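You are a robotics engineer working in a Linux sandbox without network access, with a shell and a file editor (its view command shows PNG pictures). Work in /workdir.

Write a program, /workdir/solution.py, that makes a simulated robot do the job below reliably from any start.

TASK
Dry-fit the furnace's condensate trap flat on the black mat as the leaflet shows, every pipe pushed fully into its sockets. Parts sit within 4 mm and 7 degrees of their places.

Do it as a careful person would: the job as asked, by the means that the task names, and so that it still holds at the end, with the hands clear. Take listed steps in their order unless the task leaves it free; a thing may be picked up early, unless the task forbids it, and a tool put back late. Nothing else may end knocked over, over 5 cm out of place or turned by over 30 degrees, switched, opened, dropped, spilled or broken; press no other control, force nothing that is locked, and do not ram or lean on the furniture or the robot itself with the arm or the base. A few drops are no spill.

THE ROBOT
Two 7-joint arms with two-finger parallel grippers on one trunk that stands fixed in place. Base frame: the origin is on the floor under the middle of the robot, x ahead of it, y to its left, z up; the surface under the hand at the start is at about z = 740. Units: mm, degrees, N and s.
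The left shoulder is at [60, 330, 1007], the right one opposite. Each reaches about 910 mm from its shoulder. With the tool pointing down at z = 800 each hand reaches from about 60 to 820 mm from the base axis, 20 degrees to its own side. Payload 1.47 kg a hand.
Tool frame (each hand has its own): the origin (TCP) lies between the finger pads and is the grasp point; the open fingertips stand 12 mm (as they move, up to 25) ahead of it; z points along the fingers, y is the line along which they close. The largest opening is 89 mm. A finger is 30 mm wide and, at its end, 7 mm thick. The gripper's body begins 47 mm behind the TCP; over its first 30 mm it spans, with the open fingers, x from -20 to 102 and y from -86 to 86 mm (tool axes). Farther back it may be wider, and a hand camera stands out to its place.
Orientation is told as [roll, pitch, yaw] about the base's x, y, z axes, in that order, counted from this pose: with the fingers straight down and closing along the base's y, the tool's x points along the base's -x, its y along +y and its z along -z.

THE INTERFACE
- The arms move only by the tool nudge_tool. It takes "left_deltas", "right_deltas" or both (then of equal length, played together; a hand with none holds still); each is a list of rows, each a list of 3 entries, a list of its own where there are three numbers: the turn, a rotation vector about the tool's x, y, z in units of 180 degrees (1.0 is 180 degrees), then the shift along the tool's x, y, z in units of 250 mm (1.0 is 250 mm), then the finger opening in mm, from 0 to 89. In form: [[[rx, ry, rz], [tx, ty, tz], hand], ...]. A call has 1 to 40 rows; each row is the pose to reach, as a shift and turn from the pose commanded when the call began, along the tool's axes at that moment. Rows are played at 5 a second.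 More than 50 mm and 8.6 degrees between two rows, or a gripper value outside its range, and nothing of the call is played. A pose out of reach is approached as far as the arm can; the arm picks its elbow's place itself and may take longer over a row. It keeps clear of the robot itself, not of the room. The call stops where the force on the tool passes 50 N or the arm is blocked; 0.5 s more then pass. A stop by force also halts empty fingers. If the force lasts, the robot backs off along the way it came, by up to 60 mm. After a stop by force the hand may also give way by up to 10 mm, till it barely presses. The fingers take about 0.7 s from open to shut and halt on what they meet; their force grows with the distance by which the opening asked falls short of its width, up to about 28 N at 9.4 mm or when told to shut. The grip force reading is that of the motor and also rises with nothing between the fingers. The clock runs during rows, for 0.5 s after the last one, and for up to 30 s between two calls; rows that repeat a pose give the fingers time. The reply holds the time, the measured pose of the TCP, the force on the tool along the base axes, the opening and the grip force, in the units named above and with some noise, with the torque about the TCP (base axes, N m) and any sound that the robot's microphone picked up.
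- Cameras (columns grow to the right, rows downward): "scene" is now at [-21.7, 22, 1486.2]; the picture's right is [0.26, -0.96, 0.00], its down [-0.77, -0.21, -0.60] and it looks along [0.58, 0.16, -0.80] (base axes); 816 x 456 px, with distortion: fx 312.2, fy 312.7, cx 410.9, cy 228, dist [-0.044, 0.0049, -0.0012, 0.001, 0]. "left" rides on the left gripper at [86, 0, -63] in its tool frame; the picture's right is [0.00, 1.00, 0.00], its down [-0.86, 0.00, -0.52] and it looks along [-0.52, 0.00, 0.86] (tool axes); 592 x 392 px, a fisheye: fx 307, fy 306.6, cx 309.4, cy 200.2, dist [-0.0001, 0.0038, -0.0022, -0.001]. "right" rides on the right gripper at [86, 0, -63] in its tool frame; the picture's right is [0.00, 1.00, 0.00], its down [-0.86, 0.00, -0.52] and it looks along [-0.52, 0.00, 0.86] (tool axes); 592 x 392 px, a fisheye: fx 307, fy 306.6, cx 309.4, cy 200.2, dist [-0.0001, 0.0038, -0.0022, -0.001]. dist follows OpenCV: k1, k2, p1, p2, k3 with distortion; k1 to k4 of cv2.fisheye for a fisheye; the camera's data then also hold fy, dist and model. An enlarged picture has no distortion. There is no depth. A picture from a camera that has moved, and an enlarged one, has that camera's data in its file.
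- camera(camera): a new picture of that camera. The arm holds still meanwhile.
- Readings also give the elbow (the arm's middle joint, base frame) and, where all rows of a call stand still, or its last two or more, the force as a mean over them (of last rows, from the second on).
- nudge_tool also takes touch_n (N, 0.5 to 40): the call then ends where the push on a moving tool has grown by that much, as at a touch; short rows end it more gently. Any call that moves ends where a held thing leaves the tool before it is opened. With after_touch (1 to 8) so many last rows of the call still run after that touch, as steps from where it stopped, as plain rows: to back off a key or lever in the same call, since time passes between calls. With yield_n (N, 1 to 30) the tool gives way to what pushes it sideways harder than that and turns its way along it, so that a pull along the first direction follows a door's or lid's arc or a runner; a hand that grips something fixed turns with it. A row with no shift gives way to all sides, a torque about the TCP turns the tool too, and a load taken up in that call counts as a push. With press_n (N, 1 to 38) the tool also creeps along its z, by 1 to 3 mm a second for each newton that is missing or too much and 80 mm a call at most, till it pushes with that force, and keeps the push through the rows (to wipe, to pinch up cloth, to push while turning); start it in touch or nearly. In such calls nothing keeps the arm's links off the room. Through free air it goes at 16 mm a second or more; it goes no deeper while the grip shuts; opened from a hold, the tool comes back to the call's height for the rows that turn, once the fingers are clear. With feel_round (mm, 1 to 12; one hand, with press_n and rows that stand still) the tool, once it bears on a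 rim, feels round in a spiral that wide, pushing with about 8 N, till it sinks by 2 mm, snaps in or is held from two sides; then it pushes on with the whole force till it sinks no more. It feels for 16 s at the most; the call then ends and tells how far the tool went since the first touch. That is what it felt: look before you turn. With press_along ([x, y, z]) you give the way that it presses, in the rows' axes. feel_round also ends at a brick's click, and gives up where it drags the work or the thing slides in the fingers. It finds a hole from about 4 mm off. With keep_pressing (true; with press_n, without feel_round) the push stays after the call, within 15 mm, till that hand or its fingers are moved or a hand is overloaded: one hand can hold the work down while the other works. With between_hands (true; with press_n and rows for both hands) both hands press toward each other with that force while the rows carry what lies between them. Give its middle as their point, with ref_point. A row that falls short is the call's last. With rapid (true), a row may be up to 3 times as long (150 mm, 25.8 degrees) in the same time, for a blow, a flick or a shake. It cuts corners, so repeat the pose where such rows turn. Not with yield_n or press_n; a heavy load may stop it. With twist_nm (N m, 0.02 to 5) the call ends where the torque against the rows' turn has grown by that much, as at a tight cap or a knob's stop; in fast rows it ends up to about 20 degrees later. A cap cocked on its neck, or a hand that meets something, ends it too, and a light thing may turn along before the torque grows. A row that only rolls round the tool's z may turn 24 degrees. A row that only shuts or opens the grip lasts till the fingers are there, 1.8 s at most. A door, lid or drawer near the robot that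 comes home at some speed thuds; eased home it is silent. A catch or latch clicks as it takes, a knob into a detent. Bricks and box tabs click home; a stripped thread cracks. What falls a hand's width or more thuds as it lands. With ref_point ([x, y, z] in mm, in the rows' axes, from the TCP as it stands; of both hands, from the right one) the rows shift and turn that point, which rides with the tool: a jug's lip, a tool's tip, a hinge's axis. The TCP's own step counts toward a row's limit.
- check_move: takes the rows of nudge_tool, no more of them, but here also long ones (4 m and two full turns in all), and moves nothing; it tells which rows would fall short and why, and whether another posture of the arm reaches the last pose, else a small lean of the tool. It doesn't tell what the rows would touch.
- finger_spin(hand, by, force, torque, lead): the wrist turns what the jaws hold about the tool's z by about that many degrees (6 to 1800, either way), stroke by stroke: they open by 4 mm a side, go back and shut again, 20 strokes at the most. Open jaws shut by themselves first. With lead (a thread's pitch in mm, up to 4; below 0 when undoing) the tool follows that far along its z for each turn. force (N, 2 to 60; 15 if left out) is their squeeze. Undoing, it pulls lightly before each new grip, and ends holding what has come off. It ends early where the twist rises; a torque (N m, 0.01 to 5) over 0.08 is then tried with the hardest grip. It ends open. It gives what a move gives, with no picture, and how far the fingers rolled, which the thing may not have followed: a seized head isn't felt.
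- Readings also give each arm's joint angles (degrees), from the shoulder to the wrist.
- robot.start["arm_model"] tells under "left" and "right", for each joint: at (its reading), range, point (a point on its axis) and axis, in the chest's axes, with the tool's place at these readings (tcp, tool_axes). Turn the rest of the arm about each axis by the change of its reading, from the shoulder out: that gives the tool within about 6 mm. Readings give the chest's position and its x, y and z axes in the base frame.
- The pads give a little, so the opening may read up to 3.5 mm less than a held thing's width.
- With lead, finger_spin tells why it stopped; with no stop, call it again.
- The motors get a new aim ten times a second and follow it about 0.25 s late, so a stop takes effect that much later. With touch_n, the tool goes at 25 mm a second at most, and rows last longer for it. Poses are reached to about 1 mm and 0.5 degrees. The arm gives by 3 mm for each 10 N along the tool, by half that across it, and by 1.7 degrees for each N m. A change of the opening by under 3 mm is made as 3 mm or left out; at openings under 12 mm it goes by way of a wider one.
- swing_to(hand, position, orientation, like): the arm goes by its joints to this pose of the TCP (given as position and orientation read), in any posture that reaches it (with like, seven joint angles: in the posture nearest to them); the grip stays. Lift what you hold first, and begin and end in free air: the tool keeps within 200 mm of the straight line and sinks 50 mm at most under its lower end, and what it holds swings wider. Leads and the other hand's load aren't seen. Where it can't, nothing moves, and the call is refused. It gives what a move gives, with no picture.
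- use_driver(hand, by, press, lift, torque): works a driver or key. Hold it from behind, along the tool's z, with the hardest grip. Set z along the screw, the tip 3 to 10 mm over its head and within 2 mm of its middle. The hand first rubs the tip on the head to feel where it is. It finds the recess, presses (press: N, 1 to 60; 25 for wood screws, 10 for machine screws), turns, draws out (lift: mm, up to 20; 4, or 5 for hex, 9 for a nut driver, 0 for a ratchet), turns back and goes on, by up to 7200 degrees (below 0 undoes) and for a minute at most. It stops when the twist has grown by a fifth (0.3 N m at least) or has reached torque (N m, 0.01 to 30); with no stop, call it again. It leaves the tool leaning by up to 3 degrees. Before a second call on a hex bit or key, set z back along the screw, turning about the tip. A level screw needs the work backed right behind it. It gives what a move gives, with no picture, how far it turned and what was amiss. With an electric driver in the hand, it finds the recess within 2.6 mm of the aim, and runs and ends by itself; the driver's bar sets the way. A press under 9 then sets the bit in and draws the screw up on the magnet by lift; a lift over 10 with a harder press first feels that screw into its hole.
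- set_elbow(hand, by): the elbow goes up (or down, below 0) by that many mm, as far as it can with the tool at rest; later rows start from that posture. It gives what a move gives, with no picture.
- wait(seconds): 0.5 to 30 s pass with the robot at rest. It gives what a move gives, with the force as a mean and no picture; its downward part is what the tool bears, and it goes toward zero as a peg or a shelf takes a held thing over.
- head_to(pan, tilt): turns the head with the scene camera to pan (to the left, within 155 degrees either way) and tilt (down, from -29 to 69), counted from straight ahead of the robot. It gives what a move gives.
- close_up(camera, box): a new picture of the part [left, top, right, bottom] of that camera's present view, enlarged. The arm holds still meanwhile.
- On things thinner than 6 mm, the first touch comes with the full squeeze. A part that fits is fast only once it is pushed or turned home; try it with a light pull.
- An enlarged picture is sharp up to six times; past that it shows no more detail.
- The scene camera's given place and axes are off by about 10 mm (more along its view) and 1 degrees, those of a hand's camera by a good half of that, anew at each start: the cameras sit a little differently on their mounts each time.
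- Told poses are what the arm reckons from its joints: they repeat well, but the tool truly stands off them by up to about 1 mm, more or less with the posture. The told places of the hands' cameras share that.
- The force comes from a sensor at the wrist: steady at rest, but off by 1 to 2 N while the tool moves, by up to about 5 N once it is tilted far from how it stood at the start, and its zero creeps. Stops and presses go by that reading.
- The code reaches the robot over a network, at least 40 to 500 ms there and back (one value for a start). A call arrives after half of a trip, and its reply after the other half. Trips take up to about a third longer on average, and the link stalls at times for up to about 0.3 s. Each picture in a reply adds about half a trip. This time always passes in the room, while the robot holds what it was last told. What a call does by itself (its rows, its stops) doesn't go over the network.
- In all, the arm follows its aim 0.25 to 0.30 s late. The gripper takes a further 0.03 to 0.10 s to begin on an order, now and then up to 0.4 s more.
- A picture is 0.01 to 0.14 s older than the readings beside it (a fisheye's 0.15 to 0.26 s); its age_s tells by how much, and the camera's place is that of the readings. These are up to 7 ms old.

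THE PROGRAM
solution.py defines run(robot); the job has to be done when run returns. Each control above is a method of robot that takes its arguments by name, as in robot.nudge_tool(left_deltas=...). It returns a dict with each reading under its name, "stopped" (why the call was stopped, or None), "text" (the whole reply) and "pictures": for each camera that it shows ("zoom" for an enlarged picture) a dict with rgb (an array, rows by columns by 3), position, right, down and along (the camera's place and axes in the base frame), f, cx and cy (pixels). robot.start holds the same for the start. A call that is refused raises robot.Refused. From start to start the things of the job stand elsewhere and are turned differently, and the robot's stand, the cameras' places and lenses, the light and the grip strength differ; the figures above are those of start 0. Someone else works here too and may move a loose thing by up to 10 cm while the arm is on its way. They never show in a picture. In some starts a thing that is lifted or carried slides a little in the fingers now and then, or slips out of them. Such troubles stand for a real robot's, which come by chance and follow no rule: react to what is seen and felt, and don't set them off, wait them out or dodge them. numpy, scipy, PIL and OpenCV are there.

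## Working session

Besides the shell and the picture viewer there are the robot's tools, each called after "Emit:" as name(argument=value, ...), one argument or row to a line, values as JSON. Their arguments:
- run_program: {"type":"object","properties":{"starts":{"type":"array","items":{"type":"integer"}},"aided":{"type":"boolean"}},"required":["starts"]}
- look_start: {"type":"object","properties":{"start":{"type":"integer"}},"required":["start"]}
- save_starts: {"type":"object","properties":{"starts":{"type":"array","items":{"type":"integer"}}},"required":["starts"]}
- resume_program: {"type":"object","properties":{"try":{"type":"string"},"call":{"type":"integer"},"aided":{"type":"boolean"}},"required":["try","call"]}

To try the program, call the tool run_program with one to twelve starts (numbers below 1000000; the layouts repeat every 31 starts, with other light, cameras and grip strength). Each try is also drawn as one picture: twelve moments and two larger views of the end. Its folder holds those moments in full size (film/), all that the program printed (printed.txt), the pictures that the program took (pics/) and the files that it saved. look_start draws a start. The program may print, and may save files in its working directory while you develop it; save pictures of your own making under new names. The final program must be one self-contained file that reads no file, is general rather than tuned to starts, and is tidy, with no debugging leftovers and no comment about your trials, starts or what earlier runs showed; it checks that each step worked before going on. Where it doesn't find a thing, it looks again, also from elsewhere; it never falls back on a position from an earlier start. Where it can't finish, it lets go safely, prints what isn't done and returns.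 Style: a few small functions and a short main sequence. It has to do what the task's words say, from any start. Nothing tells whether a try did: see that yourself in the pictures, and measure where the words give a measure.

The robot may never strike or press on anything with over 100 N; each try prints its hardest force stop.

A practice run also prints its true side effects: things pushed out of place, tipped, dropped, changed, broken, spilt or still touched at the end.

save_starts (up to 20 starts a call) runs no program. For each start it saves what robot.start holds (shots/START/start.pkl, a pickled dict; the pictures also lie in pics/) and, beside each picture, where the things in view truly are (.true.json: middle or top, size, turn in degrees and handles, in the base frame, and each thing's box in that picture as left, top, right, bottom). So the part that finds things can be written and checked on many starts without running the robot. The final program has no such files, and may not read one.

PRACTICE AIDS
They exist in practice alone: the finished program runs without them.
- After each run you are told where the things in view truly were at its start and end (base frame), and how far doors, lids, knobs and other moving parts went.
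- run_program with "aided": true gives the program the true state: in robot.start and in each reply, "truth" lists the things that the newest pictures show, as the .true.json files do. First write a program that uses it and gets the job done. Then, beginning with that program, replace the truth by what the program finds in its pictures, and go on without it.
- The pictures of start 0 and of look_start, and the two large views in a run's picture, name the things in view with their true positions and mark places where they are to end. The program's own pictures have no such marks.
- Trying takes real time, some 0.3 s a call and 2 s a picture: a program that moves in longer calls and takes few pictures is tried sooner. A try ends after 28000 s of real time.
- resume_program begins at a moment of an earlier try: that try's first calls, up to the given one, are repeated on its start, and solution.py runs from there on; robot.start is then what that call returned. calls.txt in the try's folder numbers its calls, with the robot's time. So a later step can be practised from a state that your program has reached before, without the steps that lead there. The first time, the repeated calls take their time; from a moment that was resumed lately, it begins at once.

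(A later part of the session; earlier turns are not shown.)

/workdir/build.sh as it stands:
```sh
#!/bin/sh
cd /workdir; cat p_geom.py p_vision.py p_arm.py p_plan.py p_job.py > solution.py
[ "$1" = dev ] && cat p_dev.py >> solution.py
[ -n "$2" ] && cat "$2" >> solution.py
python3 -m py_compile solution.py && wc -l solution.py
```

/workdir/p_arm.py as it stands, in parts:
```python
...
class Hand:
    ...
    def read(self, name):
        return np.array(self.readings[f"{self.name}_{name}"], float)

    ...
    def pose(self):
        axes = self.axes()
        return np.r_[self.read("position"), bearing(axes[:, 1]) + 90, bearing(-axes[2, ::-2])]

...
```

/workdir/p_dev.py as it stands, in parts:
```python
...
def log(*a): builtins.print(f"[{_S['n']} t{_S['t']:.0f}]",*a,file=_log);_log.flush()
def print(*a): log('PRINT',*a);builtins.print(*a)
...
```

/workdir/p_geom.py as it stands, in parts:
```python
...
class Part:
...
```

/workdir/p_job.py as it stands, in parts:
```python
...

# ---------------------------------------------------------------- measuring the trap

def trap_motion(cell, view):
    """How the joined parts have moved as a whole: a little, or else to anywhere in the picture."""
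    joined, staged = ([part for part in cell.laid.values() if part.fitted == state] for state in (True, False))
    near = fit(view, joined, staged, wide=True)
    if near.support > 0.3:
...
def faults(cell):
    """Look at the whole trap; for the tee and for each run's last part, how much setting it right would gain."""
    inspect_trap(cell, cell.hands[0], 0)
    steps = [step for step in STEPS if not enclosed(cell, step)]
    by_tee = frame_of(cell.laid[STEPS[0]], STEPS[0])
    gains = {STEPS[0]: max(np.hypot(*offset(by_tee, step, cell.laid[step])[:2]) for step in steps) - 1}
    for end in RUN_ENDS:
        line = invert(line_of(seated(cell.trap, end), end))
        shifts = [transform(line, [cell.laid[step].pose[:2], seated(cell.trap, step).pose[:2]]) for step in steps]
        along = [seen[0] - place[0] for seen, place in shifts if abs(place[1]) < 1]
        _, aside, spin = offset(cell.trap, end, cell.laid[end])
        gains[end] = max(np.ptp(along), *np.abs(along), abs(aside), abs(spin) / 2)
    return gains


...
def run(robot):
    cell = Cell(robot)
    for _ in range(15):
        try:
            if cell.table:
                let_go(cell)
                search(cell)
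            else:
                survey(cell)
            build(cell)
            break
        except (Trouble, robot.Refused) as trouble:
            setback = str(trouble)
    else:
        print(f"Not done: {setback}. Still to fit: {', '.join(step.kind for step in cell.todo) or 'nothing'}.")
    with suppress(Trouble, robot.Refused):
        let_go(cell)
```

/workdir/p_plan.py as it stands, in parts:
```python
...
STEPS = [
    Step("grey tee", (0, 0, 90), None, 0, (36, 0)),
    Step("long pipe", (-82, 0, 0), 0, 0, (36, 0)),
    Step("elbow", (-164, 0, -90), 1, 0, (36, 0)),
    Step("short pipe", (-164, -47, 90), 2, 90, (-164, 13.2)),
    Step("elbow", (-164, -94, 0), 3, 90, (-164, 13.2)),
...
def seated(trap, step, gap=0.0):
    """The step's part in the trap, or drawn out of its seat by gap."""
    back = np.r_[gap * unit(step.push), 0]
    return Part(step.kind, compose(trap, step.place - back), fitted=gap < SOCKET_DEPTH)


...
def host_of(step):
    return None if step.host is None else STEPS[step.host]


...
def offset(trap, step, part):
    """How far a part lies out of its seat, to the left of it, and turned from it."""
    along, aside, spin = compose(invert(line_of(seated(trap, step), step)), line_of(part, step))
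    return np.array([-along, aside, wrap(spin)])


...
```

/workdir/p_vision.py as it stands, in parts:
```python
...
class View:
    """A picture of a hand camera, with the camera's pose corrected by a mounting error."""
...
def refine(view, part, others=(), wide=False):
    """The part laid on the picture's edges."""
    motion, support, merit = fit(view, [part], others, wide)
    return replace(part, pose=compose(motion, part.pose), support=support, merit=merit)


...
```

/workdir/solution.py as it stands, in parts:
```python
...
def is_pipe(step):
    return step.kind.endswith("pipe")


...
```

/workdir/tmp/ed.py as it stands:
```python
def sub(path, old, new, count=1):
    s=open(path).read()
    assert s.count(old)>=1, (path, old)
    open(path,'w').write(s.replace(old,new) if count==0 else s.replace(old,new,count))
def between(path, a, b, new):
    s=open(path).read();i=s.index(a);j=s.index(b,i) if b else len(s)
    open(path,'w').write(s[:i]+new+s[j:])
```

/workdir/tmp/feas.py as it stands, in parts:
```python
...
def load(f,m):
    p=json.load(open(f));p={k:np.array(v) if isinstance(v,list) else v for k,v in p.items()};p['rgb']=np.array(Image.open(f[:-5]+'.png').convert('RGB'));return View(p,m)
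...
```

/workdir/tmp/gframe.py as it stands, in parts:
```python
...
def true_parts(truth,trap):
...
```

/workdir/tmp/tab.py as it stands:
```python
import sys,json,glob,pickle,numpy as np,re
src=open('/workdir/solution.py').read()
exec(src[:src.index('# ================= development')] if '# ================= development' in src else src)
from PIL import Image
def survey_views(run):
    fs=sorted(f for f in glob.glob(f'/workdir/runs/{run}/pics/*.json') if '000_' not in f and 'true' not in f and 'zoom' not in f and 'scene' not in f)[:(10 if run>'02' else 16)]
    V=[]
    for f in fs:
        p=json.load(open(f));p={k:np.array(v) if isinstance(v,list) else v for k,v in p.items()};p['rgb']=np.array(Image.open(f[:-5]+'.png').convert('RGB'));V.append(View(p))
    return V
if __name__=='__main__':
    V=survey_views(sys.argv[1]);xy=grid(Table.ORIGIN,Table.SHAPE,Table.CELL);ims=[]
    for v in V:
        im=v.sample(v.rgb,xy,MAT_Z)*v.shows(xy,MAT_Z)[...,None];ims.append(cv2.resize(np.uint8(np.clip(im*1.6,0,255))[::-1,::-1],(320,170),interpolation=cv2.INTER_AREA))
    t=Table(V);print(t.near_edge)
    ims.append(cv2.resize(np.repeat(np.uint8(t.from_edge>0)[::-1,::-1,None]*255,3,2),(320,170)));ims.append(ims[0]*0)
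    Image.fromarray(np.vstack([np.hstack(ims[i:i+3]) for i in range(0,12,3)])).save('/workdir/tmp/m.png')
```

Emit:
run_program(
  starts=[69,71,74,96,63,67,76,64,66,77,73,62],
  aided=true,
)

```text
start 69: the program ran to its end; ended at 2722 s after 1233 calls; force stops 0; side effects: none; picture: runs/033_start69/film.png
truly, at the start (base frame, mm): grey trap tee middle [636.0, 218.0, 757.0], turned -120.0 degrees; long drain pipe middle [598.0, 553.0, 753.0], turned -100.0 degrees; trap elbow middle [645.0, 108.0, 757.0], turned -24.0 degrees; short drain pipe middle [729.0, 276.0, 753.0], turned -86.0 degrees; trap elbow middle [560.0, -313.0, 757.0], turned 170.0 degrees; medium drain pipe middle [554.0, 466.0, 753.0], turned -107.0 degrees; white trap tee middle [636.0, -11.0, 757.0], turned 31.0 degrees; medium drain pipe middle [526.0, 332.0, 753.0], turned -112.0 degrees; short drain pipe middle [670.0, 402.0, 753.0], turned -125.0 degrees; hose barb middle [663.0, -227.0, 757.0], turned -87.0 degrees; short drain pipe middle [833.0, 529.0, 753.0], turned -76.0 degrees; cleanout cap middle [768.0, -6.0, 757.0], turned -106.0 degrees; short drain pipe middle [794.0, 369.0, 753.0], turned -20.0 degrees; threaded adapter middle [653.0, -111.0, 757.0], turned -63.0 degrees
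truly, at the end (base frame, mm): grey trap tee middle [645.0, 57.0, 757.0], turned 90.0 degrees; long drain pipe middle [563.0, 48.0, 756.0], turned -90.0 degrees; trap elbow middle [491.0, 38.0, 757.0], turned -90.0 degrees; short drain pipe middle [481.0, 0.0, 756.0], turned 179.0 degrees; trap elbow middle [490.0, -37.0, 757.0], turned 0.0 degrees; medium drain pipe middle [668.0, -45.0, 755.0], turned -90.0 degrees; white trap tee middle [605.0, -55.0, 757.0], turned -90.0 degrees; medium drain pipe middle [543.0, -46.0, 756.0], turned -89.0 degrees; short drain pipe middle [645.0, 95.0, 756.0], turned 180.0 degrees; hose barb middle [604.0, -128.0, 757.0], turned 67.0 degrees; short drain pipe middle [692.0, 48.0, 756.0], turned -89.0 degrees; cleanout cap middle [716.0, 48.0, 757.0], turned -91.0 degrees; short drain pipe middle [605.0, -93.0, 756.0], turned 176.0 degrees; threaded adapter middle [645.0, 129.0, 757.0], turned 94.0 degrees

start 71: the program ran to its end; ended at 2283 s after 1033 calls; force stops 0; side effects: none; picture: runs/033_start71/film.png
truly, at the start (base frame, mm): grey trap tee middle [587.0, 241.0, 757.0], turned -143.0 degrees; long drain pipe middle [657.0, 533.0, 753.0], turned -98.0 degrees; trap elbow middle [507.0, -124.0, 757.0], turned 114.0 degrees; short drain pipe middle [697.0, 281.0, 753.0], turned -110.0 degrees; trap elbow middle [596.0, -366.0, 757.0], turned 45.0 degrees; medium drain pipe middle [527.0, 403.0, 753.0], turned -98.0 degrees; white trap tee middle [689.0, 6.0, 757.0], turned 78.0 degrees; medium drain pipe middle [576.0, 329.0, 753.0], turned -82.0 degrees; short drain pipe middle [706.0, 344.0, 753.0], turned -65.0 degrees; hose barb middle [626.0, -233.0, 757.0], turned -121.0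 degrees; short drain pipe middle [672.0, 412.0, 753.0], turned -82.0 degrees; cleanout cap middle [770.0, -162.0, 757.0], turned -113.0 degrees; short drain pipe middle [809.0, 345.0, 753.0], turned 34.0 degrees; threaded adapter middle [719.0, -297.0, 757.0], turned -109.0 degrees
truly, at the end (base frame, mm): grey trap tee middle [650.0, 54.0, 757.0], turned 88.0 degrees; long drain pipe middle [568.0, 47.0, 756.0], turned -92.0 degrees; trap elbow middle [495.0, 41.0, 757.0], turned -93.0 degrees; short drain pipe middle [483.0, 4.0, 756.0], turned 176.0 degrees; trap elbow middle [490.0, -34.0, 757.0], turned -3.0 degrees; medium drain pipe middle [667.0, -51.0, 755.0], turned -92.0 degrees; white trap tee middle [604.0, -59.0, 757.0], turned -92.0 degrees; medium drain pipe middle [542.0, -47.0, 756.0], turned -93.0 degrees; short drain pipe middle [603.0, -96.0, 756.0], turned 178.0 degrees; hose barb middle [602.0, -131.0, 757.0], turned 87.0 degrees; short drain pipe middle [697.0, 42.0, 756.0], turned -92.0 degrees; cleanout cap middle [720.0, 41.0, 757.0], turned -92.0 degrees; short drain pipe middle [652.0, 92.0, 756.0], turned -4.0 degrees; threaded adapter middle [655.0, 126.0, 757.0], turned 82.0 degrees

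start 74: the program ran to its end; ended at 2686 s after 1154 calls; force stops 0; side effects: none; picture: runs/033_start74/film.png
truly, at the start (base frame, mm): grey trap tee middle [683.0, 51.0, 757.0], turned -161.0 degrees; long drain pipe middle [533.0, 410.0, 753.0], turned -83.0 degrees; trap elbow middle [565.0, -458.0, 757.0], turned 111.0 degrees; short drain pipe middle [697.0, 253.0, 753.0], turned -107.0 degrees; trap elbow middle [726.0, -125.0, 757.0], turned 52.0 degrees; medium drain pipe middle [548.0, 350.0, 753.0], turned -92.0 degrees; white trap tee middle [591.0, -160.0, 757.0], turned 8.0 degrees; medium drain pipe middle [582.0, 288.0, 753.0], turned -87.0 degrees; short drain pipe middle [686.0, 312.0, 753.0], turned -88.0 degrees; hose barb middle [625.0, -369.0, 757.0], turned -116.0 degrees; short drain pipe middle [792.0, 422.0, 753.0], turned -64.0 degrees; cleanout cap middle [778.0, -260.0, 757.0], turned -115.0 degrees; short drain pipe middle [753.0, 339.0, 753.0], turned 7.0 degrees; threaded adapter middle [671.0, -267.0, 757.0], turned -67.0 degrees
truly, at the end (base frame, mm): grey trap tee middle [648.0, 52.0, 757.0], turned 90.0 degrees; long drain pipe middle [566.0, 42.0, 756.0], turned -90.0 degrees; trap elbow middle [493.0, -43.0, 757.0], turned -1.0 degrees; short drain pipe middle [484.0, -5.0, 756.0], turned -180.0 degrees; trap elbow middle [493.0, 32.0, 757.0], turned -89.0 degrees; medium drain pipe middle [671.0, -53.0, 755.0], turned -90.0 degrees; white trap tee middle [608.0, -63.0, 757.0], turned -90.0 degrees; medium drain pipe middle [546.0, -53.0, 756.0], turned -90.0 degrees; short drain pipe middle [608.0, -100.0, 756.0], turned -180.0 degrees; hose barb middle [609.0, -135.0, 757.0],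 turned 91.0 degrees; short drain pipe middle [695.0, 42.0, 756.0], turned -89.0 degrees; cleanout cap middle [718.0, 43.0, 757.0], turned -89.0 degrees; short drain pipe middle [648.0, 90.0, 756.0], turned -1.0 degrees; threaded adapter middle [648.0, 125.0, 757.0], turned 87.0 degrees

start 96: the program ran to its end; ended at 2148 s after 1005 calls; force stops 0; side effects: none; picture: runs/033_start96/film.png
truly, at the start (base frame, mm): grey trap tee middle [735.0, 56.0, 757.0], turned -12.0 degrees; long drain pipe middle [598.0, 527.0, 753.0], turned -106.0 degrees; trap elbow middle [537.0, 133.0, 757.0], turned 16.0 degrees; short drain pipe middle [715.0, 354.0, 753.0], turned -111.0 degrees; trap elbow middle [649.0, -34.0, 757.0], turned -104.0 degrees; medium drain pipe middle [494.0, 402.0, 753.0], turned -64.0 degrees; white trap tee middle [618.0, -392.0, 757.0], turned -155.0 degrees; medium drain pipe middle [618.0, 286.0, 753.0], turned -64.0 degrees; short drain pipe middle [713.0, 422.0, 753.0], turned -92.0 degrees; hose barb middle [626.0, -192.0, 757.0], turned -70.0 degrees; short drain pipe middle [609.0, 424.0, 753.0], turned -109.0 degrees; cleanout cap middle [809.0, -64.0, 757.0], turned -125.0 degrees; short drain pipe middle [722.0, 277.0, 753.0], turned 18.0 degrees; threaded adapter middle [830.0, -202.0, 757.0], turned -77.0 degrees
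truly, at the end (base frame, mm): grey trap tee middle [644.0, 59.0, 757.0], turned 92.0 degrees; long drain pipe middle [561.0, 47.0, 756.0], turned -89.0 degrees; trap elbow middle [489.0, 36.0, 757.0], turned -87.0 degrees; short drain pipe middle [608.0, -94.0, 756.0], turned -179.0 degrees; trap elbow middle [492.0, -40.0, 757.0], turned 1.0 degrees; medium drain pipe middle [671.0, -46.0, 755.0], turned -89.0 degrees; white trap tee middle [607.0, -57.0, 757.0], turned -89.0 degrees; medium drain pipe middle [544.0, -48.0, 756.0], turned -88.0 degrees; short drain pipe middle [691.0, 50.0, 756.0], turned -88.0 degrees; hose barb middle [609.0, -129.0, 757.0], turned 109.0 degrees; short drain pipe middle [643.0, 96.0, 756.0], turned -178.0 degrees; cleanout cap middle [715.0, 51.0, 757.0], turned -89.0 degrees; short drain pipe middle [481.0, -2.0, 756.0], turned -174.0 degrees; threaded adapter middle [642.0, 132.0, 757.0], turned 94.0 degrees

start 63: the program ran to its end; ended at 2238 s after 1009 calls; force stops 0; side effects: none; picture: runs/033_start63/film.png
truly, at the start (base frame, mm): grey trap tee middle [493.0, -104.0, 757.0], turned 136.0 degrees; long drain pipe middle [452.0, 472.0, 753.0], turned -73.0 degrees; trap elbow middle [455.0, 15.0, 757.0], turned 121.0 degrees; short drain pipe middle [524.0, 268.0, 753.0], turned -96.0 degrees; trap elbow middle [398.0, -343.0, 757.0], turned -157.0 degrees; medium drain pipe middle [480.0, 398.0, 753.0], turned -75.0 degrees; white trap tee middle [577.0, -451.0, 757.0], turned -130.0 degrees; medium drain pipe middle [430.0, 273.0, 753.0], turned -95.0 degrees; short drain pipe middle [619.0, 355.0, 753.0], turned -101.0 degrees; hose barb middle [518.0, -301.0, 757.0], turned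 -85.0 degrees; short drain pipe middle [714.0, 435.0, 753.0], turned -56.0 degrees; cleanout cap middle [588.0, -232.0, 757.0], turned -70.0 degrees; short drain pipe middle [704.0, 235.0, 753.0], turned 12.0 degrees; threaded adapter middle [590.0, -321.0, 757.0], turned -60.0 degrees
truly, at the end (base frame, mm): grey trap tee middle [551.0, 51.0, 757.0], turned 89.0 degrees; long drain pipe middle [469.0, 43.0, 756.0], turned 89.0 degrees; trap elbow middle [392.0, -40.0, 757.0], turned -2.0 degrees; short drain pipe middle [384.0, -2.0, 756.0], turned 176.0 degrees; trap elbow middle [396.0, 35.0, 757.0], turned -92.0 degrees; medium drain pipe middle [570.0, -53.0, 755.0], turned 88.0 degrees; white trap tee middle [506.0, -61.0, 757.0], turned -91.0 degrees; medium drain pipe middle [444.0, -51.0, 756.0], turned -91.0 degrees; short drain pipe middle [552.0, 89.0, 756.0], turned 178.0 degrees; hose barb middle [505.0, -134.0, 757.0], turned 93.0 degrees; short drain pipe middle [598.0, 40.0, 756.0], turned -91.0 degrees; cleanout cap middle [621.0, 40.0, 757.0], turned -91.0 degrees; short drain pipe middle [506.0, -99.0, 756.0], turned 179.0 degrees; threaded adapter middle [553.0, 123.0, 757.0], turned 84.0 degrees

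start 67: the program ran to its end; ended at 2759 s after 1120 calls; force stops 0; side effects: none; picture: runs/033_start67/film.png
truly, at the start (base frame, mm): grey trap tee middle [662.0, 72.0, 757.0], turned -61.0 degrees; long drain pipe middle [378.0, 459.0, 753.0], turned -76.0 degrees; trap elbow middle [388.0, -36.0, 757.0], turned 102.0 degrees; short drain pipe middle [489.0, 176.0, 753.0], turned -68.0 degrees; trap elbow middle [405.0, -402.0, 757.0], turned -175.0 degrees; medium drain pipe middle [448.0, 359.0, 753.0], turned -98.0 degrees; white trap tee middle [522.0, 56.0, 757.0], turned 134.0 degrees; medium drain pipe middle [426.0, 281.0, 753.0], turned -108.0 degrees; short drain pipe middle [547.0, 258.0, 753.0], turned -74.0 degrees; hose barb middle [431.0, -202.0, 757.0], turned -76.0 degrees; short drain pipe middle [637.0, 423.0, 753.0], turned -111.0 degrees; cleanout cap middle [613.0, -175.0, 757.0], turned -55.0 degrees; short drain pipe middle [548.0, 349.0, 753.0], turned -26.0 degrees; threaded adapter middle [603.0, -327.0, 757.0], turned -94.0 degrees
truly, at the end (base frame, mm): grey trap tee middle [518.0, 58.0, 757.0], turned 90.0 degrees; long drain pipe middle [435.0, 49.0, 756.0], turned -90.0 degrees; trap elbow middle [363.0, 40.0, 757.0], turned -90.0 degrees; short drain pipe middle [353.0, 2.0, 756.0], turned 179.0 degrees; trap elbow middle [362.0, -35.0, 757.0], turned 0.0 degrees; medium drain pipe middle [540.0, -46.0, 755.0], turned -91.0 degrees; white trap tee middle [477.0, -54.0, 757.0], turned -91.0 degrees; medium drain pipe middle [415.0, -44.0, 756.0], turned -89.0 degrees; short drain pipe middle [476.0, -92.0, 756.0], turned 179.0 degrees; hose barb middle [475.0, -127.0, 757.0], turned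 -1.0 degrees; short drain pipe middle [565.0, 48.0, 756.0], turned -90.0 degrees; cleanout cap middle [588.0, 48.0, 757.0], turned -90.0 degrees; short drain pipe middle [518.0, 96.0, 756.0], turned -177.0 degrees; threaded adapter middle [519.0, 130.0, 757.0], turned -97.0 degrees

start 76: the program ran to its end; ended at 2272 s after 1071 calls; force stops 0; side effects: none; picture: runs/033_start76/film.png
truly, at the start (base frame, mm): grey trap tee middle [587.0, 56.0, 757.0], turned -96.0 degrees; long drain pipe middle [417.0, 380.0, 753.0], turned -93.0 degrees; trap elbow middle [478.0, 83.0, 757.0], turned 140.0 degrees; short drain pipe middle [499.0, 165.0, 753.0], turned -104.0 degrees; trap elbow middle [602.0, -146.0, 757.0], turned 103.0 degrees; medium drain pipe middle [422.0, 298.0, 753.0], turned -91.0 degrees; white trap tee middle [594.0, -28.0, 757.0], turned 114.0 degrees; medium drain pipe middle [360.0, 233.0, 753.0], turned -112.0 degrees; short drain pipe middle [558.0, 273.0, 753.0], turned -79.0 degrees; hose barb middle [449.0, -328.0, 757.0], turned -54.0 degrees; short drain pipe middle [609.0, 411.0, 753.0], turned -89.0 degrees; cleanout cap middle [526.0, -162.0, 757.0], turned -54.0 degrees; short drain pipe middle [614.0, 173.0, 753.0], turned 7.0 degrees; threaded adapter middle [539.0, -260.0, 757.0], turned -91.0 degrees
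truly, at the end (base frame, mm): grey trap tee middle [518.0, 52.0, 757.0], turned 93.0 degrees; long drain pipe middle [436.0, 38.0, 756.0], turned -87.0 degrees; trap elbow middle [367.0, -49.0, 757.0], turned 3.0 degrees; short drain pipe middle [356.0, -13.0, 756.0], turned -177.0 degrees; trap elbow middle [364.0, 25.0, 757.0], turned -88.0 degrees; medium drain pipe middle [545.0, -52.0, 755.0], turned -89.0 degrees; white trap tee middle [482.0, -64.0, 757.0], turned -88.0 degrees; medium drain pipe middle [420.0, -57.0, 756.0], turned -88.0 degrees; short drain pipe middle [515.0, 89.0, 756.0], turned -176.0 degrees; hose barb middle [486.0, -137.0, 757.0], turned 111.0 degrees; short drain pipe middle [565.0, 44.0, 756.0], turned -87.0 degrees; cleanout cap middle [588.0, 45.0, 757.0], turned -87.0 degrees; short drain pipe middle [484.0, -102.0, 756.0], turned 4.0 degrees; threaded adapter middle [513.0, 123.0, 757.0], turned 97.0 degrees

start 64: the program ran to its end; ended at 1874 s after 902 calls; force stops 0; side effects: none; picture: runs/033_start64/film.png
truly, at the start (base frame, mm): grey trap tee middle [514.0, -33.0, 757.0], turned -14.0 degrees; long drain pipe middle [459.0, 397.0, 753.0], turned -84.0 degrees; trap elbow middle [474.0, -154.0, 757.0], turned -118.0 degrees; short drain pipe middle [608.0, 244.0, 753.0], turned -105.0 degrees; trap elbow middle [606.0, -473.0, 757.0], turned 42.0 degrees; medium drain pipe middle [442.0, 347.0, 753.0], turned -87.0 degrees; white trap tee middle [606.0, -161.0, 757.0], turned -180.0 degrees; medium drain pipe middle [510.0, 154.0, 753.0], turned -104.0 degrees; short drain pipe middle [503.0, 238.0, 753.0], turned -99.0 degrees; hose barb middle [583.0, -387.0, 757.0], turned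 -56.0 degrees; short drain pipe middle [670.0, 354.0, 753.0], turned -98.0 degrees; cleanout cap middle [589.0, -308.0, 757.0], turned -104.0 degrees; short drain pipe middle [749.0, 222.0, 753.0], turned 7.0 degrees; threaded adapter middle [516.0, -255.0, 757.0], turned -94.0 degrees
truly, at the end (base frame, mm): grey trap tee middle [549.0, 55.0, 757.0], turned 91.0 degrees; long drain pipe middle [467.0, 43.0, 756.0], turned -89.0 degrees; trap elbow middle [395.0, 32.0, 757.0], turned -89.0 degrees; short drain pipe middle [512.0, -97.0, 756.0], turned -178.0 degrees; trap elbow middle [396.0, -43.0, 757.0], turned 0.0 degrees; medium drain pipe middle [574.0, -48.0, 755.0], turned -88.0 degrees; white trap tee middle [511.0, -60.0, 757.0], turned -88.0 degrees; medium drain pipe middle [448.0, -52.0, 756.0], turned -88.0 degrees; short drain pipe middle [386.0, -6.0, 756.0], turned -180.0 degrees; hose barb middle [513.0, -132.0, 757.0], turned 96.0 degrees; short drain pipe middle [596.0, 46.0, 756.0], turned -89.0 degrees; cleanout cap middle [619.0, 47.0, 757.0], turned -88.0 degrees; short drain pipe middle [548.0, 93.0, 756.0], turned 3.0 degrees; threaded adapter middle [546.0, 127.0, 757.0], turned 92.0 degrees

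start 66: the program ran to its end; ended at 2203 s after 1030 calls; force stops 0; side effects: none; picture: runs/033_start66/film.png
truly, at the start (base frame, mm): grey trap tee middle [737.0, -203.0, 757.0], turned 149.0 degrees; long drain pipe middle [412.0, 459.0, 753.0], turned -93.0 degrees; trap elbow middle [694.0, -33.0, 757.0], turned -100.0 degrees; short drain pipe middle [574.0, 338.0, 753.0], turned -97.0 degrees; trap elbow middle [525.0, -138.0, 757.0], turned 97.0 degrees; medium drain pipe middle [492.0, 402.0, 753.0], turned -103.0 degrees; white trap tee middle [593.0, 101.0, 757.0], turned 74.0 degrees; medium drain pipe middle [571.0, 263.0, 753.0], turned -63.0 degrees; short drain pipe middle [610.0, 394.0, 753.0], turned -108.0 degrees; hose barb middle [442.0, -297.0, 757.0], turned -108.0 degrees; short drain pipe middle [708.0, 481.0, 753.0], turned -108.0 degrees; cleanout cap middle [612.0, -159.0, 757.0], turned -89.0 degrees; short drain pipe middle [662.0, 311.0, 753.0], turned 12.0 degrees; threaded adapter middle [522.0, -209.0, 757.0], turned -118.0 degrees
truly, at the end (base frame, mm): grey trap tee middle [544.0, 60.0, 757.0], turned 90.0 degrees; long drain pipe middle [461.0, 50.0, 756.0], turned -90.0 degrees; trap elbow middle [389.0, -35.0, 757.0], turned 1.0 degrees; short drain pipe middle [379.0, 2.0, 756.0], turned 179.0 degrees; trap elbow middle [389.0, 40.0, 757.0], turned -90.0 degrees; medium drain pipe middle [567.0, -44.0, 755.0], turned -91.0 degrees; white trap tee middle [504.0, -54.0, 757.0], turned -90.0 degrees; medium drain pipe middle [442.0, -44.0, 756.0], turned -89.0 degrees; short drain pipe middle [544.0, 98.0, 756.0], turned 179.0 degrees; hose barb middle [504.0, -126.0, 757.0], turned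 105.0 degrees; short drain pipe middle [592.0, 50.0, 756.0], turned -90.0 degrees; cleanout cap middle [615.0, 50.0, 757.0], turned -90.0 degrees; short drain pipe middle [504.0, -91.0, 756.0], turned 179.0 degrees; threaded adapter middle [545.0, 132.0, 757.0], turned 88.0 degrees

start 77: the program ran to its end; ended at 2754 s after 1149 calls; force stops 0; side effects: none; picture: runs/033_start77/film.png
truly, at the start (base frame, mm): grey trap tee middle [492.0, 213.0, 757.0], turned 115.0 degrees; long drain pipe middle [516.0, 530.0, 753.0], turned -96.0 degrees; trap elbow middle [513.0, -97.0, 757.0], turned -4.0 degrees; short drain pipe middle [631.0, 248.0, 753.0], turned -91.0 degrees; trap elbow middle [460.0, -262.0, 757.0], turned -106.0 degrees; medium drain pipe middle [475.0, 444.0, 753.0], turned -55.0 degrees; white trap tee middle [470.0, 5.0, 757.0], turned 71.0 degrees; medium drain pipe middle [486.0, 319.0, 753.0], turned -93.0 degrees; short drain pipe middle [619.0, 326.0, 753.0], turned -63.0 degrees; hose barb middle [556.0, -333.0, 757.0], turned -98.0 degrees; short drain pipe middle [583.0, 463.0, 753.0], turned -90.0 degrees; cleanout cap middle [636.0, -99.0, 757.0], turned -129.0 degrees; short drain pipe middle [769.0, 344.0, 753.0], turned 17.0 degrees; threaded adapter middle [612.0, -297.0, 757.0], turned -86.0 degrees; leaflet middle [833.0, 50.0, 873.0], turned -75.0 degrees
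truly, at the end (base frame, mm): grey trap tee middle [547.0, 55.0, 757.0], turned 91.0 degrees; long drain pipe middle [465.0, 45.0, 756.0], turned 91.0 degrees; trap elbow middle [392.0, 35.0, 757.0], turned -91.0 degrees; short drain pipe middle [382.0, -2.0, 756.0], turned 179.0 degrees; trap elbow middle [391.0, -40.0, 757.0], turned 1.0 degrees; medium drain pipe middle [571.0, -47.0, 755.0], turned -89.0 degrees; white trap tee middle [506.0, -58.0, 757.0], turned -89.0 degrees; medium drain pipe middle [444.0, -49.0, 756.0], turned -89.0 degrees; short drain pipe middle [507.0, -96.0, 756.0], turned -179.0 degrees; hose barb middle [508.0, -131.0, 757.0], turned -180.0 degrees; short drain pipe middle [594.0, 46.0, 756.0], turned -89.0 degrees; cleanout cap middle [617.0, 47.0, 757.0], turned -89.0 degrees; short drain pipe middle [547.0, 93.0, 756.0], turned 1.0 degrees; threaded adapter middle [546.0, 127.0, 757.0], turned 92.0 degrees

start 73: the program ran to its end; ended at 2071 s after 991 calls; force stops 0; side effects: none; picture: runs/033_start73/film.png
truly, at the start (base frame, mm): grey trap tee middle [683.0, 31.0, 757.0], turned 69.0 degrees; long drain pipe middle [479.0, 364.0, 753.0], turned -88.0 degrees; trap elbow middle [717.0, -139.0, 757.0], turned -153.0 degrees; short drain pipe middle [652.0, 165.0, 753.0], turned -52.0 degrees; trap elbow middle [603.0, -278.0, 757.0], turned 91.0 degrees; medium drain pipe middle [550.0, 311.0, 753.0], turned -88.0 degrees; white trap tee middle [481.0, -62.0, 757.0], turned -138.0 degrees; medium drain pipe middle [555.0, 207.0, 753.0], turned -114.0 degrees; short drain pipe middle [648.0, 273.0, 753.0], turned -81.0 degrees; hose barb middle [496.0, -327.0, 757.0], turned -123.0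 degrees; short drain pipe middle [671.0, 398.0, 753.0], turned -110.0 degrees; cleanout cap middle [747.0, -245.0, 757.0], turned -94.0 degrees; short drain pipe middle [774.0, 153.0, 753.0], turned 14.0 degrees; threaded adapter middle [637.0, -404.0, 757.0], turned -112.0 degrees
truly, at the end (base frame, mm): grey trap tee middle [595.0, 54.0, 757.0], turned 93.0 degrees; long drain pipe middle [514.0, 41.0, 756.0], turned -88.0 degrees; trap elbow middle [442.0, 29.0, 757.0], turned -87.0 degrees; short drain pipe middle [434.0, -9.0, 756.0], turned 2.0 degrees; trap elbow middle [445.0, -46.0, 757.0], turned 2.0 degrees; medium drain pipe middle [622.0, -48.0, 755.0], turned -87.0 degrees; white trap tee middle [560.0, -60.0, 757.0], turned -87.0 degrees; medium drain pipe middle [497.0, -53.0, 756.0], turned -88.0 degrees; short drain pipe middle [593.0, 92.0, 756.0], turned -177.0 degrees; hose barb middle [563.0, -133.0, 757.0], turned 93.0 degrees; short drain pipe middle [643.0, 47.0, 756.0], turned -87.0 degrees; cleanout cap middle [666.0, 48.0, 757.0], turned -87.0 degrees; short drain pipe middle [562.0, -98.0, 756.0], turned -1.0 degrees; threaded adapter middle [591.0, 125.0, 757.0], turned 97.0 degrees

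start 62: the program ran to its end; ended at 2411 s after 1114 calls; force stops 0; side effects: none; picture: runs/033_start62/film.png
truly, at the start (base frame, mm): grey trap tee middle [636.0, 285.0, 757.0], turned 149.0 degrees; long drain pipe middle [488.0, 539.0, 753.0], turned -74.0 degrees; trap elbow middle [432.0, -38.0, 757.0], turned -34.0 degrees; short drain pipe middle [546.0, 312.0, 753.0], turned -110.0 degrees; trap elbow middle [721.0, -213.0, 757.0], turned 0.0 degrees; medium drain pipe middle [445.0, 324.0, 753.0], turned -71.0 degrees; white trap tee middle [507.0, 176.0, 757.0], turned 109.0 degrees; medium drain pipe middle [409.0, 413.0, 753.0], turned -96.0 degrees; short drain pipe middle [590.0, 421.0, 753.0], turned -113.0 degrees; hose barb middle [406.0, -135.0, 757.0], turned -69.0 degrees; short drain pipe middle [620.0, 515.0, 753.0], turned -74.0 degrees; cleanout cap middle [753.0, -74.0, 757.0], turned -111.0 degrees; short drain pipe middle [717.0, 351.0, 753.0], turned -16.0 degrees; threaded adapter middle [546.0, -125.0, 757.0], turned -66.0 degrees
truly, at the end (base frame, mm): grey trap tee middle [545.0, 56.0, 757.0], turned 88.0 degrees; long drain pipe middle [463.0, 51.0, 756.0], turned -94.0 degrees; trap elbow middle [390.0, 46.0, 757.0], turned -92.0 degrees; short drain pipe middle [379.0, 9.0, 756.0], turned 178.0 degrees; trap elbow middle [387.0, -29.0, 757.0], turned -3.0 degrees; medium drain pipe middle [439.0, -42.0, 756.0], turned -93.0 degrees; white trap tee middle [500.0, -54.0, 757.0], turned -93.0 degrees; medium drain pipe middle [563.0, -48.0, 755.0], turned -93.0 degrees; short drain pipe middle [547.0, 94.0, 756.0], turned 177.0 degrees; hose barb middle [495.0, -128.0, 757.0], turned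 82.0 degrees; short drain pipe middle [592.0, 45.0, 756.0], turned -92.0 degrees; cleanout cap middle [615.0, 44.0, 757.0], turned -93.0 degrees; short drain pipe middle [498.0, -93.0, 756.0], turned 173.0 degrees; threaded adapter middle [549.0, 127.0, 757.0], turned 88.0 degrees
```

```bash
cd /workdir && export OMP_NUM_THREADS=1 && python3 tmp/gframe.py $(cd runs; ls -d 033_start*) 2>&1 | cut -c1-130; for k in 69 71 74 96 63 67 76 64 66 77 73 62; do echo "== $k $(grep -c INSPECT runs/033_start$k/log.txt) inspections; $(grep INSPECT runs/033_start$k/log.txt | tail -1 | cut -d' ' -f4-)"; grep "TROUBLE\|LEVEL\|SHOVE\|SWEEP" runs/033_start$k/log.txt | sed 's/ hand was stopped.*the held thing left.*/ SLIP/' | cut -c1-110 | uniq | head -8; done
```

```text
033_start62 best 1.6 joint 1.8 | G yaw vs best: truth 0.9 seen 0.4 | G-frame: truth yaw 4.0 seen yaw 2.5 best yaw 1.4
033_start63 best 1.9 joint 1.9 | G yaw vs best: truth 0.6 seen -0.1 | G-frame: truth yaw 3.3 seen yaw 2.6 best yaw 2.6
033_start64 best 1.5 joint 1.6 | G yaw vs best: truth -0.4 seen -0.2 | G-frame: truth yaw 2.1 seen yaw 1.9 best yaw 1.7
033_start66 best 1.8 joint 1.2 | G yaw vs best: truth -0.1 seen -0.5 | G-frame: truth yaw 1.6 seen yaw 2.6 best yaw 1.7
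033_start67 best 1.2 joint 1.4 | G yaw vs best: truth 0.5 seen 0.1 | G-frame: truth yaw 3.0 seen yaw 1.7 best yaw 1.5
033_start69 best 1.3 joint 1.0 | G yaw vs best: truth -0.1 seen -0.1 | G-frame: truth yaw 2.0 seen yaw 2.0 best yaw 1.9
033_start71 best 2.6 joint 1.6 | G yaw vs best: truth 0.6 seen 0.1 | G-frame: truth yaw 2.8 seen yaw 2.5 best yaw 2.5
033_start73 best 1.1 joint 0.9 | G yaw vs best: truth 0.5 seen 0.4 | G-frame: truth yaw 2.5 seen yaw 2.2 best yaw 1.2
033_start74 best 2.5 joint 1.5 | G yaw vs best: truth -0.2 seen -0.2 | G-frame: truth yaw 2.2 seen yaw 2.2 best yaw 2.2
033_start76 best 1.4 joint 1.5 | G yaw vs best: truth 0.3 seen 0.4 | G-frame: truth yaw 2.4 seen yaw 2.5 best yaw 1.9
033_start77 best 2.2 joint 3.3 | G yaw vs best: truth 0.7 seen 0.4 | G-frame: truth yaw 3.8 seen yaw 3.0 best yaw 2.3
033_start96 best 2.8 joint 2.5 | G yaw vs best: truth 0.4 seen 0.6 | G-frame: truth yaw 2.5 seen yaw 2.7 best yaw 2.9
== 69 5 inspections; {0: 0.6, 4: 0.9, 8: 1.2, 11: 0.5, 12: 1.2, 13: 0.9}
[51 t182] TROUBLE in carry the right SLIP
[139 t375] TROUBLE in carry the left SLIP
[602 t1347] TROUBLE in carry the right SLIP
[627 t1400]  LEVEL [ 708.9 -164.2]
[766 t1725] TROUBLE in carry the left SLIP
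== 71 1 inspections; {0: 1.6, 4: 1.9, 8: 1.9, 11: 1.6, 12: 1.0, 13: 1.0}
[586 t1283] TROUBLE in carry the left SLIP
== 74 7 inspections; {0: 0.5, 4: 0.9, 8: 1.0, 11: 1.8, 12: 0.6, 13: 1.1}
[319 t761] TROUBLE in carry the medium pipe has moved
[445 t1049] TROUBLE in push_home the left hand did not reach its goal
[667 t1567] TROUBLE in push_home the right hand did not reach its goal
== 96 3 inspections; {0: 1.8, 4: 1.5, 8: 1.6, 11: 1.9, 12: 2.0, 13: 1.2}
== 63 1 inspections; {0: 1.6, 4: 1.6, 8: 1.6, 11: 0.5, 12: 0.8, 13: 0.5}
[96 t266] TROUBLE in push_home the long pipe has moved
[122 t355] TROUBLE in measure the long pipe was not where it had been
== 67 1 inspections; {0: -0.0, 4: 1.0, 8: 0.7, 11: 0.7, 12: 0.4, 13: 0.5}
[513 t1252] TROUBLE in carry the left SLIP
[767 t1864] TROUBLE in carry the right SLIP
[1009 t2465] TROUBLE in join the barb has tipped
[1032 t2524]  LEVEL [ 478.5 -152.8]
== 76 4 inspections; {0: 1.2, 4: 0.6, 8: 0.8, 11: 0.8, 12: 1.0, 13: 1.1}
[340 t750] TROUBLE in carry the left SLIP
[366 t832]  SHOVE medium pipe [401.6  79.9 159.7]
== 64 1 inspections; {0: 0.4, 4: 0.7, 8: 0.7, 11: 0.9, 12: 0.5, 13: 0.4}
== 66 3 inspections; {0: 1.7, 4: 1.2, 8: 1.0, 11: 1.1, 12: 1.8, 13: 0.3}
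[139 t358] TROUBLE in join the elbow has tipped
== 77 1 inspections; {0: 0.9, 4: 1.3, 8: 1.7, 11: 1.0, 12: 0.7, 13: 0.8}
[88 t267] TROUBLE in push_home the long pipe has moved
[113 t358] TROUBLE in measure the long pipe was not where it had been
[136 t414] SWEEP for {'long pipe': 1}
[301 t821] TROUBLE in carry the left SLIP
[496 t1278] TROUBLE in carry the left SLIP
[1039 t2483] TROUBLE in carry the right SLIP
[1064 t2538]  LEVEL [ 512.7 -204.5]
== 73 3 inspections; {0: 1.4, 4: 0.7, 8: 0.6, 11: 0.7, 12: 0.9, 13: 1.0}
== 62 2 inspections; {0: 1.0, 4: 1.1, 8: 1.1, 11: 0.9, 12: 0.6, 13: 1.9}
[137 t349] TROUBLE in carry the elbow has moved
[986 t2112] TROUBLE in carry the right SLIP
```

```bash
cd /workdir && export OMP_NUM_THREADS=1 && cat > tmp/joints.py <<'E'
import sys,pickle,glob
sys.argv=sys.argv[:1]
exec(open('/workdir/tmp/gframe.py').read())
A=[];B=[];S=[];names=[]
for d in sorted(glob.glob('/workdir/runs/03[123]_start*')):
    if 'PRINT' in open(d+'/log.txt').read(): continue
    v=pickle.load(open(d+'/views.pkl','rb'))[-1];trap=v['trap'];got=true_parts(v['truth'],trap)
    best=least_squares(lambda tr:np.concatenate([offset(tr,s,p)[:2] for s,p in got.items()]),trap).x
    A.append([offset(np.r_[best[:2]+got[host_of(s)].pose[:2]-seated(best,host_of(s)).pose[:2],best[2]],s,got[s])[:2] for s in STEPS[1:]])
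    B.append([offset(best,s,got[s])[:2] for s in STEPS]);names.append(d[-7:])
    view=View(v['picture'],v['mounting']);laid={STEPS[k]:Part(STEPS[k].kind,p,f) for k,p,f in v['laid']}
    seen={s:refine(view,laid[s],[p for t,p in laid.items() if t!=s],True) for s in STEPS}
    S.append([offset(np.r_[trap[:2]+seen[host_of(s)].pose[:2]-seated(trap,host_of(s)).pose[:2],trap[2]],s,seen[s]) for s in STEPS[1:]])
A,B,S=map(np.array,(A,B,S));print(len(A),'tries')
for i,s in enumerate(STEPS[1:]):
    print('%2d %-12s joint out: mean %.1f sd %.1f max %.1f (%s) | seen mean %.1f max %.1f spin max %.1f | place err max %.1f'%(i+1,s.kind,A[:,i,0].mean(),A[:,i,0].std(),A[:,i,0].max(),names[A[:,i,0].argmax()],S[:,i,0].mean(),S[:,i,0].max(),np.abs(S[:,i,2]).max(),np.linalg.norm(B[:,i+1],axis=1).max()))
E
python3 tmp/joints.py; grep "out of reach" runs/033_start74/log.txt | cut -c1-200; for n in 445 667; do awk -v n=$n '$1>=n-1 && $1<=n' runs/033_start74/trace.txt | sed 's/ F .* o / o /' | cut -c1-200; done
```

```text
34 tries
 1 long pipe    joint out: mean 0.1 sd 0.5 max 1.4 (start96) | seen mean -0.2 max 2.3 spin max 0.8 | place err max 1.2
 2 elbow        joint out: mean 0.3 sd 0.5 max 1.1 (start71) | seen mean 0.4 max 2.5 spin max 1.8 | place err max 1.6
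 3 short pipe   joint out: mean 0.3 sd 0.4 max 0.9 (start34) | seen mean 0.1 max 2.5 spin max 11.1 | place err max 1.5
 4 elbow        joint out: mean 0.1 sd 0.4 max 0.9 (start96) | seen mean 0.7 max 3.8 spin max 1.7 | place err max 2.0
 5 medium pipe  joint out: mean 0.2 sd 0.5 max 0.9 (start39) | seen mean -0.2 max 6.2 spin max 1.8 | place err max 2.0
 6 white tee    joint out: mean 0.2 sd 0.4 max 0.9 (start42) | seen mean 0.7 max 3.2 spin max 1.1 | place err max 1.4
 7 short pipe   joint out: mean 0.4 sd 0.5 max 1.8 (start62) | seen mean -0.0 max 4.2 spin max 8.3 | place err max 1.5
 8 medium pipe  joint out: mean 1.3 sd 0.6 max 3.2 (start77) | seen mean 0.2 max 1.3 spin max 1.7 | place err max 2.8
 9 short pipe   joint out: mean 0.6 sd 0.6 max 1.7 (start46) | seen mean 0.7 max 8.9 spin max 8.4 | place err max 1.7
10 short pipe   joint out: mean 0.3 sd 0.5 max 1.2 (start10) | seen mean 0.0 max 4.1 spin max 9.5 | place err max 1.3
11 adapter      joint out: mean 0.7 sd 0.6 max 2.5 (start96) | seen mean -0.1 max 4.6 spin max 2.9 | place err max 3.1
12 cap          joint out: mean 0.1 sd 0.3 max 1.0 (start96) | seen mean 0.4 max 3.6 spin max 1.6 | place err max 1.6
13 barb         joint out: mean 0.1 sd 0.3 max 1.0 (start38) | seen mean 0.5 max 4.8 spin max 1.9 | place err max 1.6
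[445 t1049]   reply: left hand out of reach, approached as far as the arm can: row 3 (row 3: the arm would meet the other arm; short by 31.0 mm and 0.0 degrees)
[667 t1567]   reply: right hand out of reach, approached as far as the arm can: row 3 (row 3: the arm would meet the other arm; short by 21.0 mm and 0.0 degrees)
444 1047.4 l 25 [400.5, 71.8, 845.0] [0.0, -9.2, -0.4] o 0.0 22.5 | [668.1, -51.6, 766.8] [0.0, 0.0, 179.4] [-0.1, -0.3, -0.4] q [30, -1, 9, 142, -11, 32, -133]
445 1048.9 l 5 [429.9, -19.5, 820.9] [0.2, -8.9, -0.9] o 0.0 22.7 | [668.1, -51.3, 766.8] [0.0, 0.0, 179.4] [-0.2, -0.4, -0.5] q [34, 16, 11, 125, -17, 34, -123]
666 1565.8 r 25 [398.9, -74.7, 844.0] [-0.2, -9.0, -0.2] o 0.0 22.7 | [735.0, 45.1, 770.0] [-0.2, 8.1, 179.2] [-0.1, 0.6, 0.1] q [22, -1, 17, 143, -10, 32, -133]
667 1567.2 r 5 [434.3, 26.9, 819.7] [0.2, -8.7, -0.3] o 0.0 23.1 | [735.1, 45.2, 770.0] [-0.2, 8.1, 179.2] [-0.1, 0.6, 0.3] q [27, 18, 18, 123, -21, 35, -119]
```

```bash
cd /workdir && python3 - <<'E'
import sys,re;sys.path.insert(0,'tmp')
from ed import *
sub('p_job.py','''        _, aside, spin = offset(cell.trap, end, cell.laid[end])
        gains[end] = max(np.ptp(along), *np.abs(along), abs(aside), abs(spin) / 2)''','''        out, aside, spin = offset(cell.trap, end, cell.laid[end])
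        gains[end] = max(np.ptp(along), *np.abs(along), out + SAG_LOOK * is_pipe(end), abs(aside), abs(spin) / 2)''')
sub('p_job.py','''# ---------------------------------------------------------------- measuring the trap

''','''# ---------------------------------------------------------------- measuring the trap

SAG_LOOK = 1.0  # how much deeper an open pipe seems to sit, since its end sags


''')
sub('p_job.py',"    for _ in range(15):","    for _ in range(20):")
E
for f in p_geom p_vision p_arm p_plan; do python3 - $f <<'E'
import sys;f=sys.argv[1]+'.py';s=open(f).read().rstrip('\n')+'\n\n\n';open(f,'w').write(s)
E
done; python3 - <<'E'
s=open('/workdir/p_job.py').read().rstrip('\n')+'\n';open('/workdir/p_job.py','w').write(s)
E
./build.sh dev && export OMP_NUM_THREADS=1 && (timeout 500 python3 tmp/mock.py 9 > tmp/f1.txt 2>&1; cut -c1-200 tmp/f1.txt); ./build.sh && awk 'length>120{print FNR": "length}' solution.py; grep -n "print\|open(\|truth\|pickle\|import" solution.py; grep -n "#" solution.py | cut -c1-150; sed -n '/^def let_go/,$p' solution.py; mkdir -p old/v034 && cp p_*.py solution.py old/v034/
```

```text
1597 solution.py
MOCK 9 OK 14 t1625 edge 411 [794.3 117.1  11.1] {' carry': 19}
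1487 solution.py
7:from collections import Counter, namedtuple
8:from contextlib import suppress
9:from dataclasses import dataclass, replace
10:from functools import cache
11:from itertools import chain, cycle, islice, product
13:import cv2
14:import numpy as np
15:from scipy.ndimage import distance_transform_edt, gaussian_filter1d, map_coordinates
16:from scipy.optimize import least_squares
17:from scipy.spatial.transform import Rotation
299:def footprint(pieces, origin, shape, cell):
331:        body = footprint(turned, np.full(2, -half * cell), (2 * half + 1,) * 2, cell)
344:    one, other = (footprint(part.pieces(), origin, (80, 80), 2) for part in (first, second))
690:        taken = footprint([piece for part in parts for piece in part.pieces()], self.ORIGIN, self.SHAPE, self.CELL)
1485:        print(f"Not done: {setback}. Still to fit: {', '.join(step.kind for step in cell.todo) or 'nothing'}.")
25:# ---------------------------------------------------------------- geometry
64:# ---------------------------------------------------------------- the parts
81:# pieces: convex bodies about the axis; twin: the turn after which it looks the same;
82:# grips, for carrying, the best balanced first: (x, y, direction in which the fingers close, width);
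83:# handle: how far ahead of its origin the part is gripped while it is pushed home;
84:# pitches: the angles, front end down, at which it can come to rest, about the line of its first grip
157:# ---------------------------------------------------------------- seeing
422:# ---------------------------------------------------------------- the hands
423:# A hand's pose is an array (x, y, z, heading, lean). The heading points to the camera's side,
424:# and a positive lean tips the gripper's body that way.
481:        self.source = None  # where it last took hold of a part
482:        self.misses = []  # poses that it failed to get to
577:# ---------------------------------------------------------------- the leaflet's steps
578:# In the trap's frame: where each part sits, the number of the step whose part takes it, the way it
579:# is pushed, and the spot at the far end of that straight run where the other hand backs it.
601:PLAY = 0.042  # the slope at which a pipe hangs in its socket, unless its end rests on the mat
602:PINCH_AT = 22.0  # how far behind its free end a pipe is gripped to tip it level
646:# ---------------------------------------------------------------- planning
850:# ---------------------------------------------------------------- moving about and looking
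867:        self.laid = {}  # the part of each step, once it lies in its seat or in front of it
869:        self.threaded = None  # the step whose fitting has just had its pipe drawn into it
870:        self.headings = cycle((0, 90, -90))  # each sweep looks from another side
1039:# ---------------------------------------------------------------- fetching
1190:# ---------------------------------------------------------------- measuring the trap
1192:SAG_LOOK = 1.0  # how much deeper an open pipe seems to sit, since its end sags
1299:# ---------------------------------------------------------------- joining
def let_go(cell):
    """Put back whatever is carried, open both hands and take them away."""
    for hand in cell.hands:
        if hand.read("gripper_force") > 8 and hand.read("opening") > 20 and hand.pose()[2] > hand.source[2] + 8:
            travel(cell, hand, raised(hand.source, LIFT), step=35)
            hand.move(hand.source, touch_n=6)
        if 0 < hand.opening < 89:
            release(hand)
    for hand in cell.hands:
        park(cell, hand)


def build(cell):
    """Do the steps that are left, in the leaflet's order."""
    while cell.todo:
        step = cell.todo[0]
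        (join if host_of(step) else lay_first)(cell, step)
        cell.todo.remove(step)
    true_up(cell)


def run(robot):
    cell = Cell(robot)
    for _ in range(20):
        try:
            if cell.table:
                let_go(cell)
                search(cell)
            else:
                survey(cell)
            build(cell)
            break
        except (Trouble, robot.Refused) as trouble:
            setback = str(trouble)
    else:
        print(f"Not done: {setback}. Still to fit: {', '.join(step.kind for step in cell.todo) or 'nothing'}.")
    with suppress(Trouble, robot.Refused):
        let_go(cell)
```

```bash
cd /workdir && cmp solution.py old/v034/solution.py && grep -c "development shim" solution.py; md5sum solution.py
```

```text
0
45ead1129db8eec8299df489a9b4f1ef  solution.py
```

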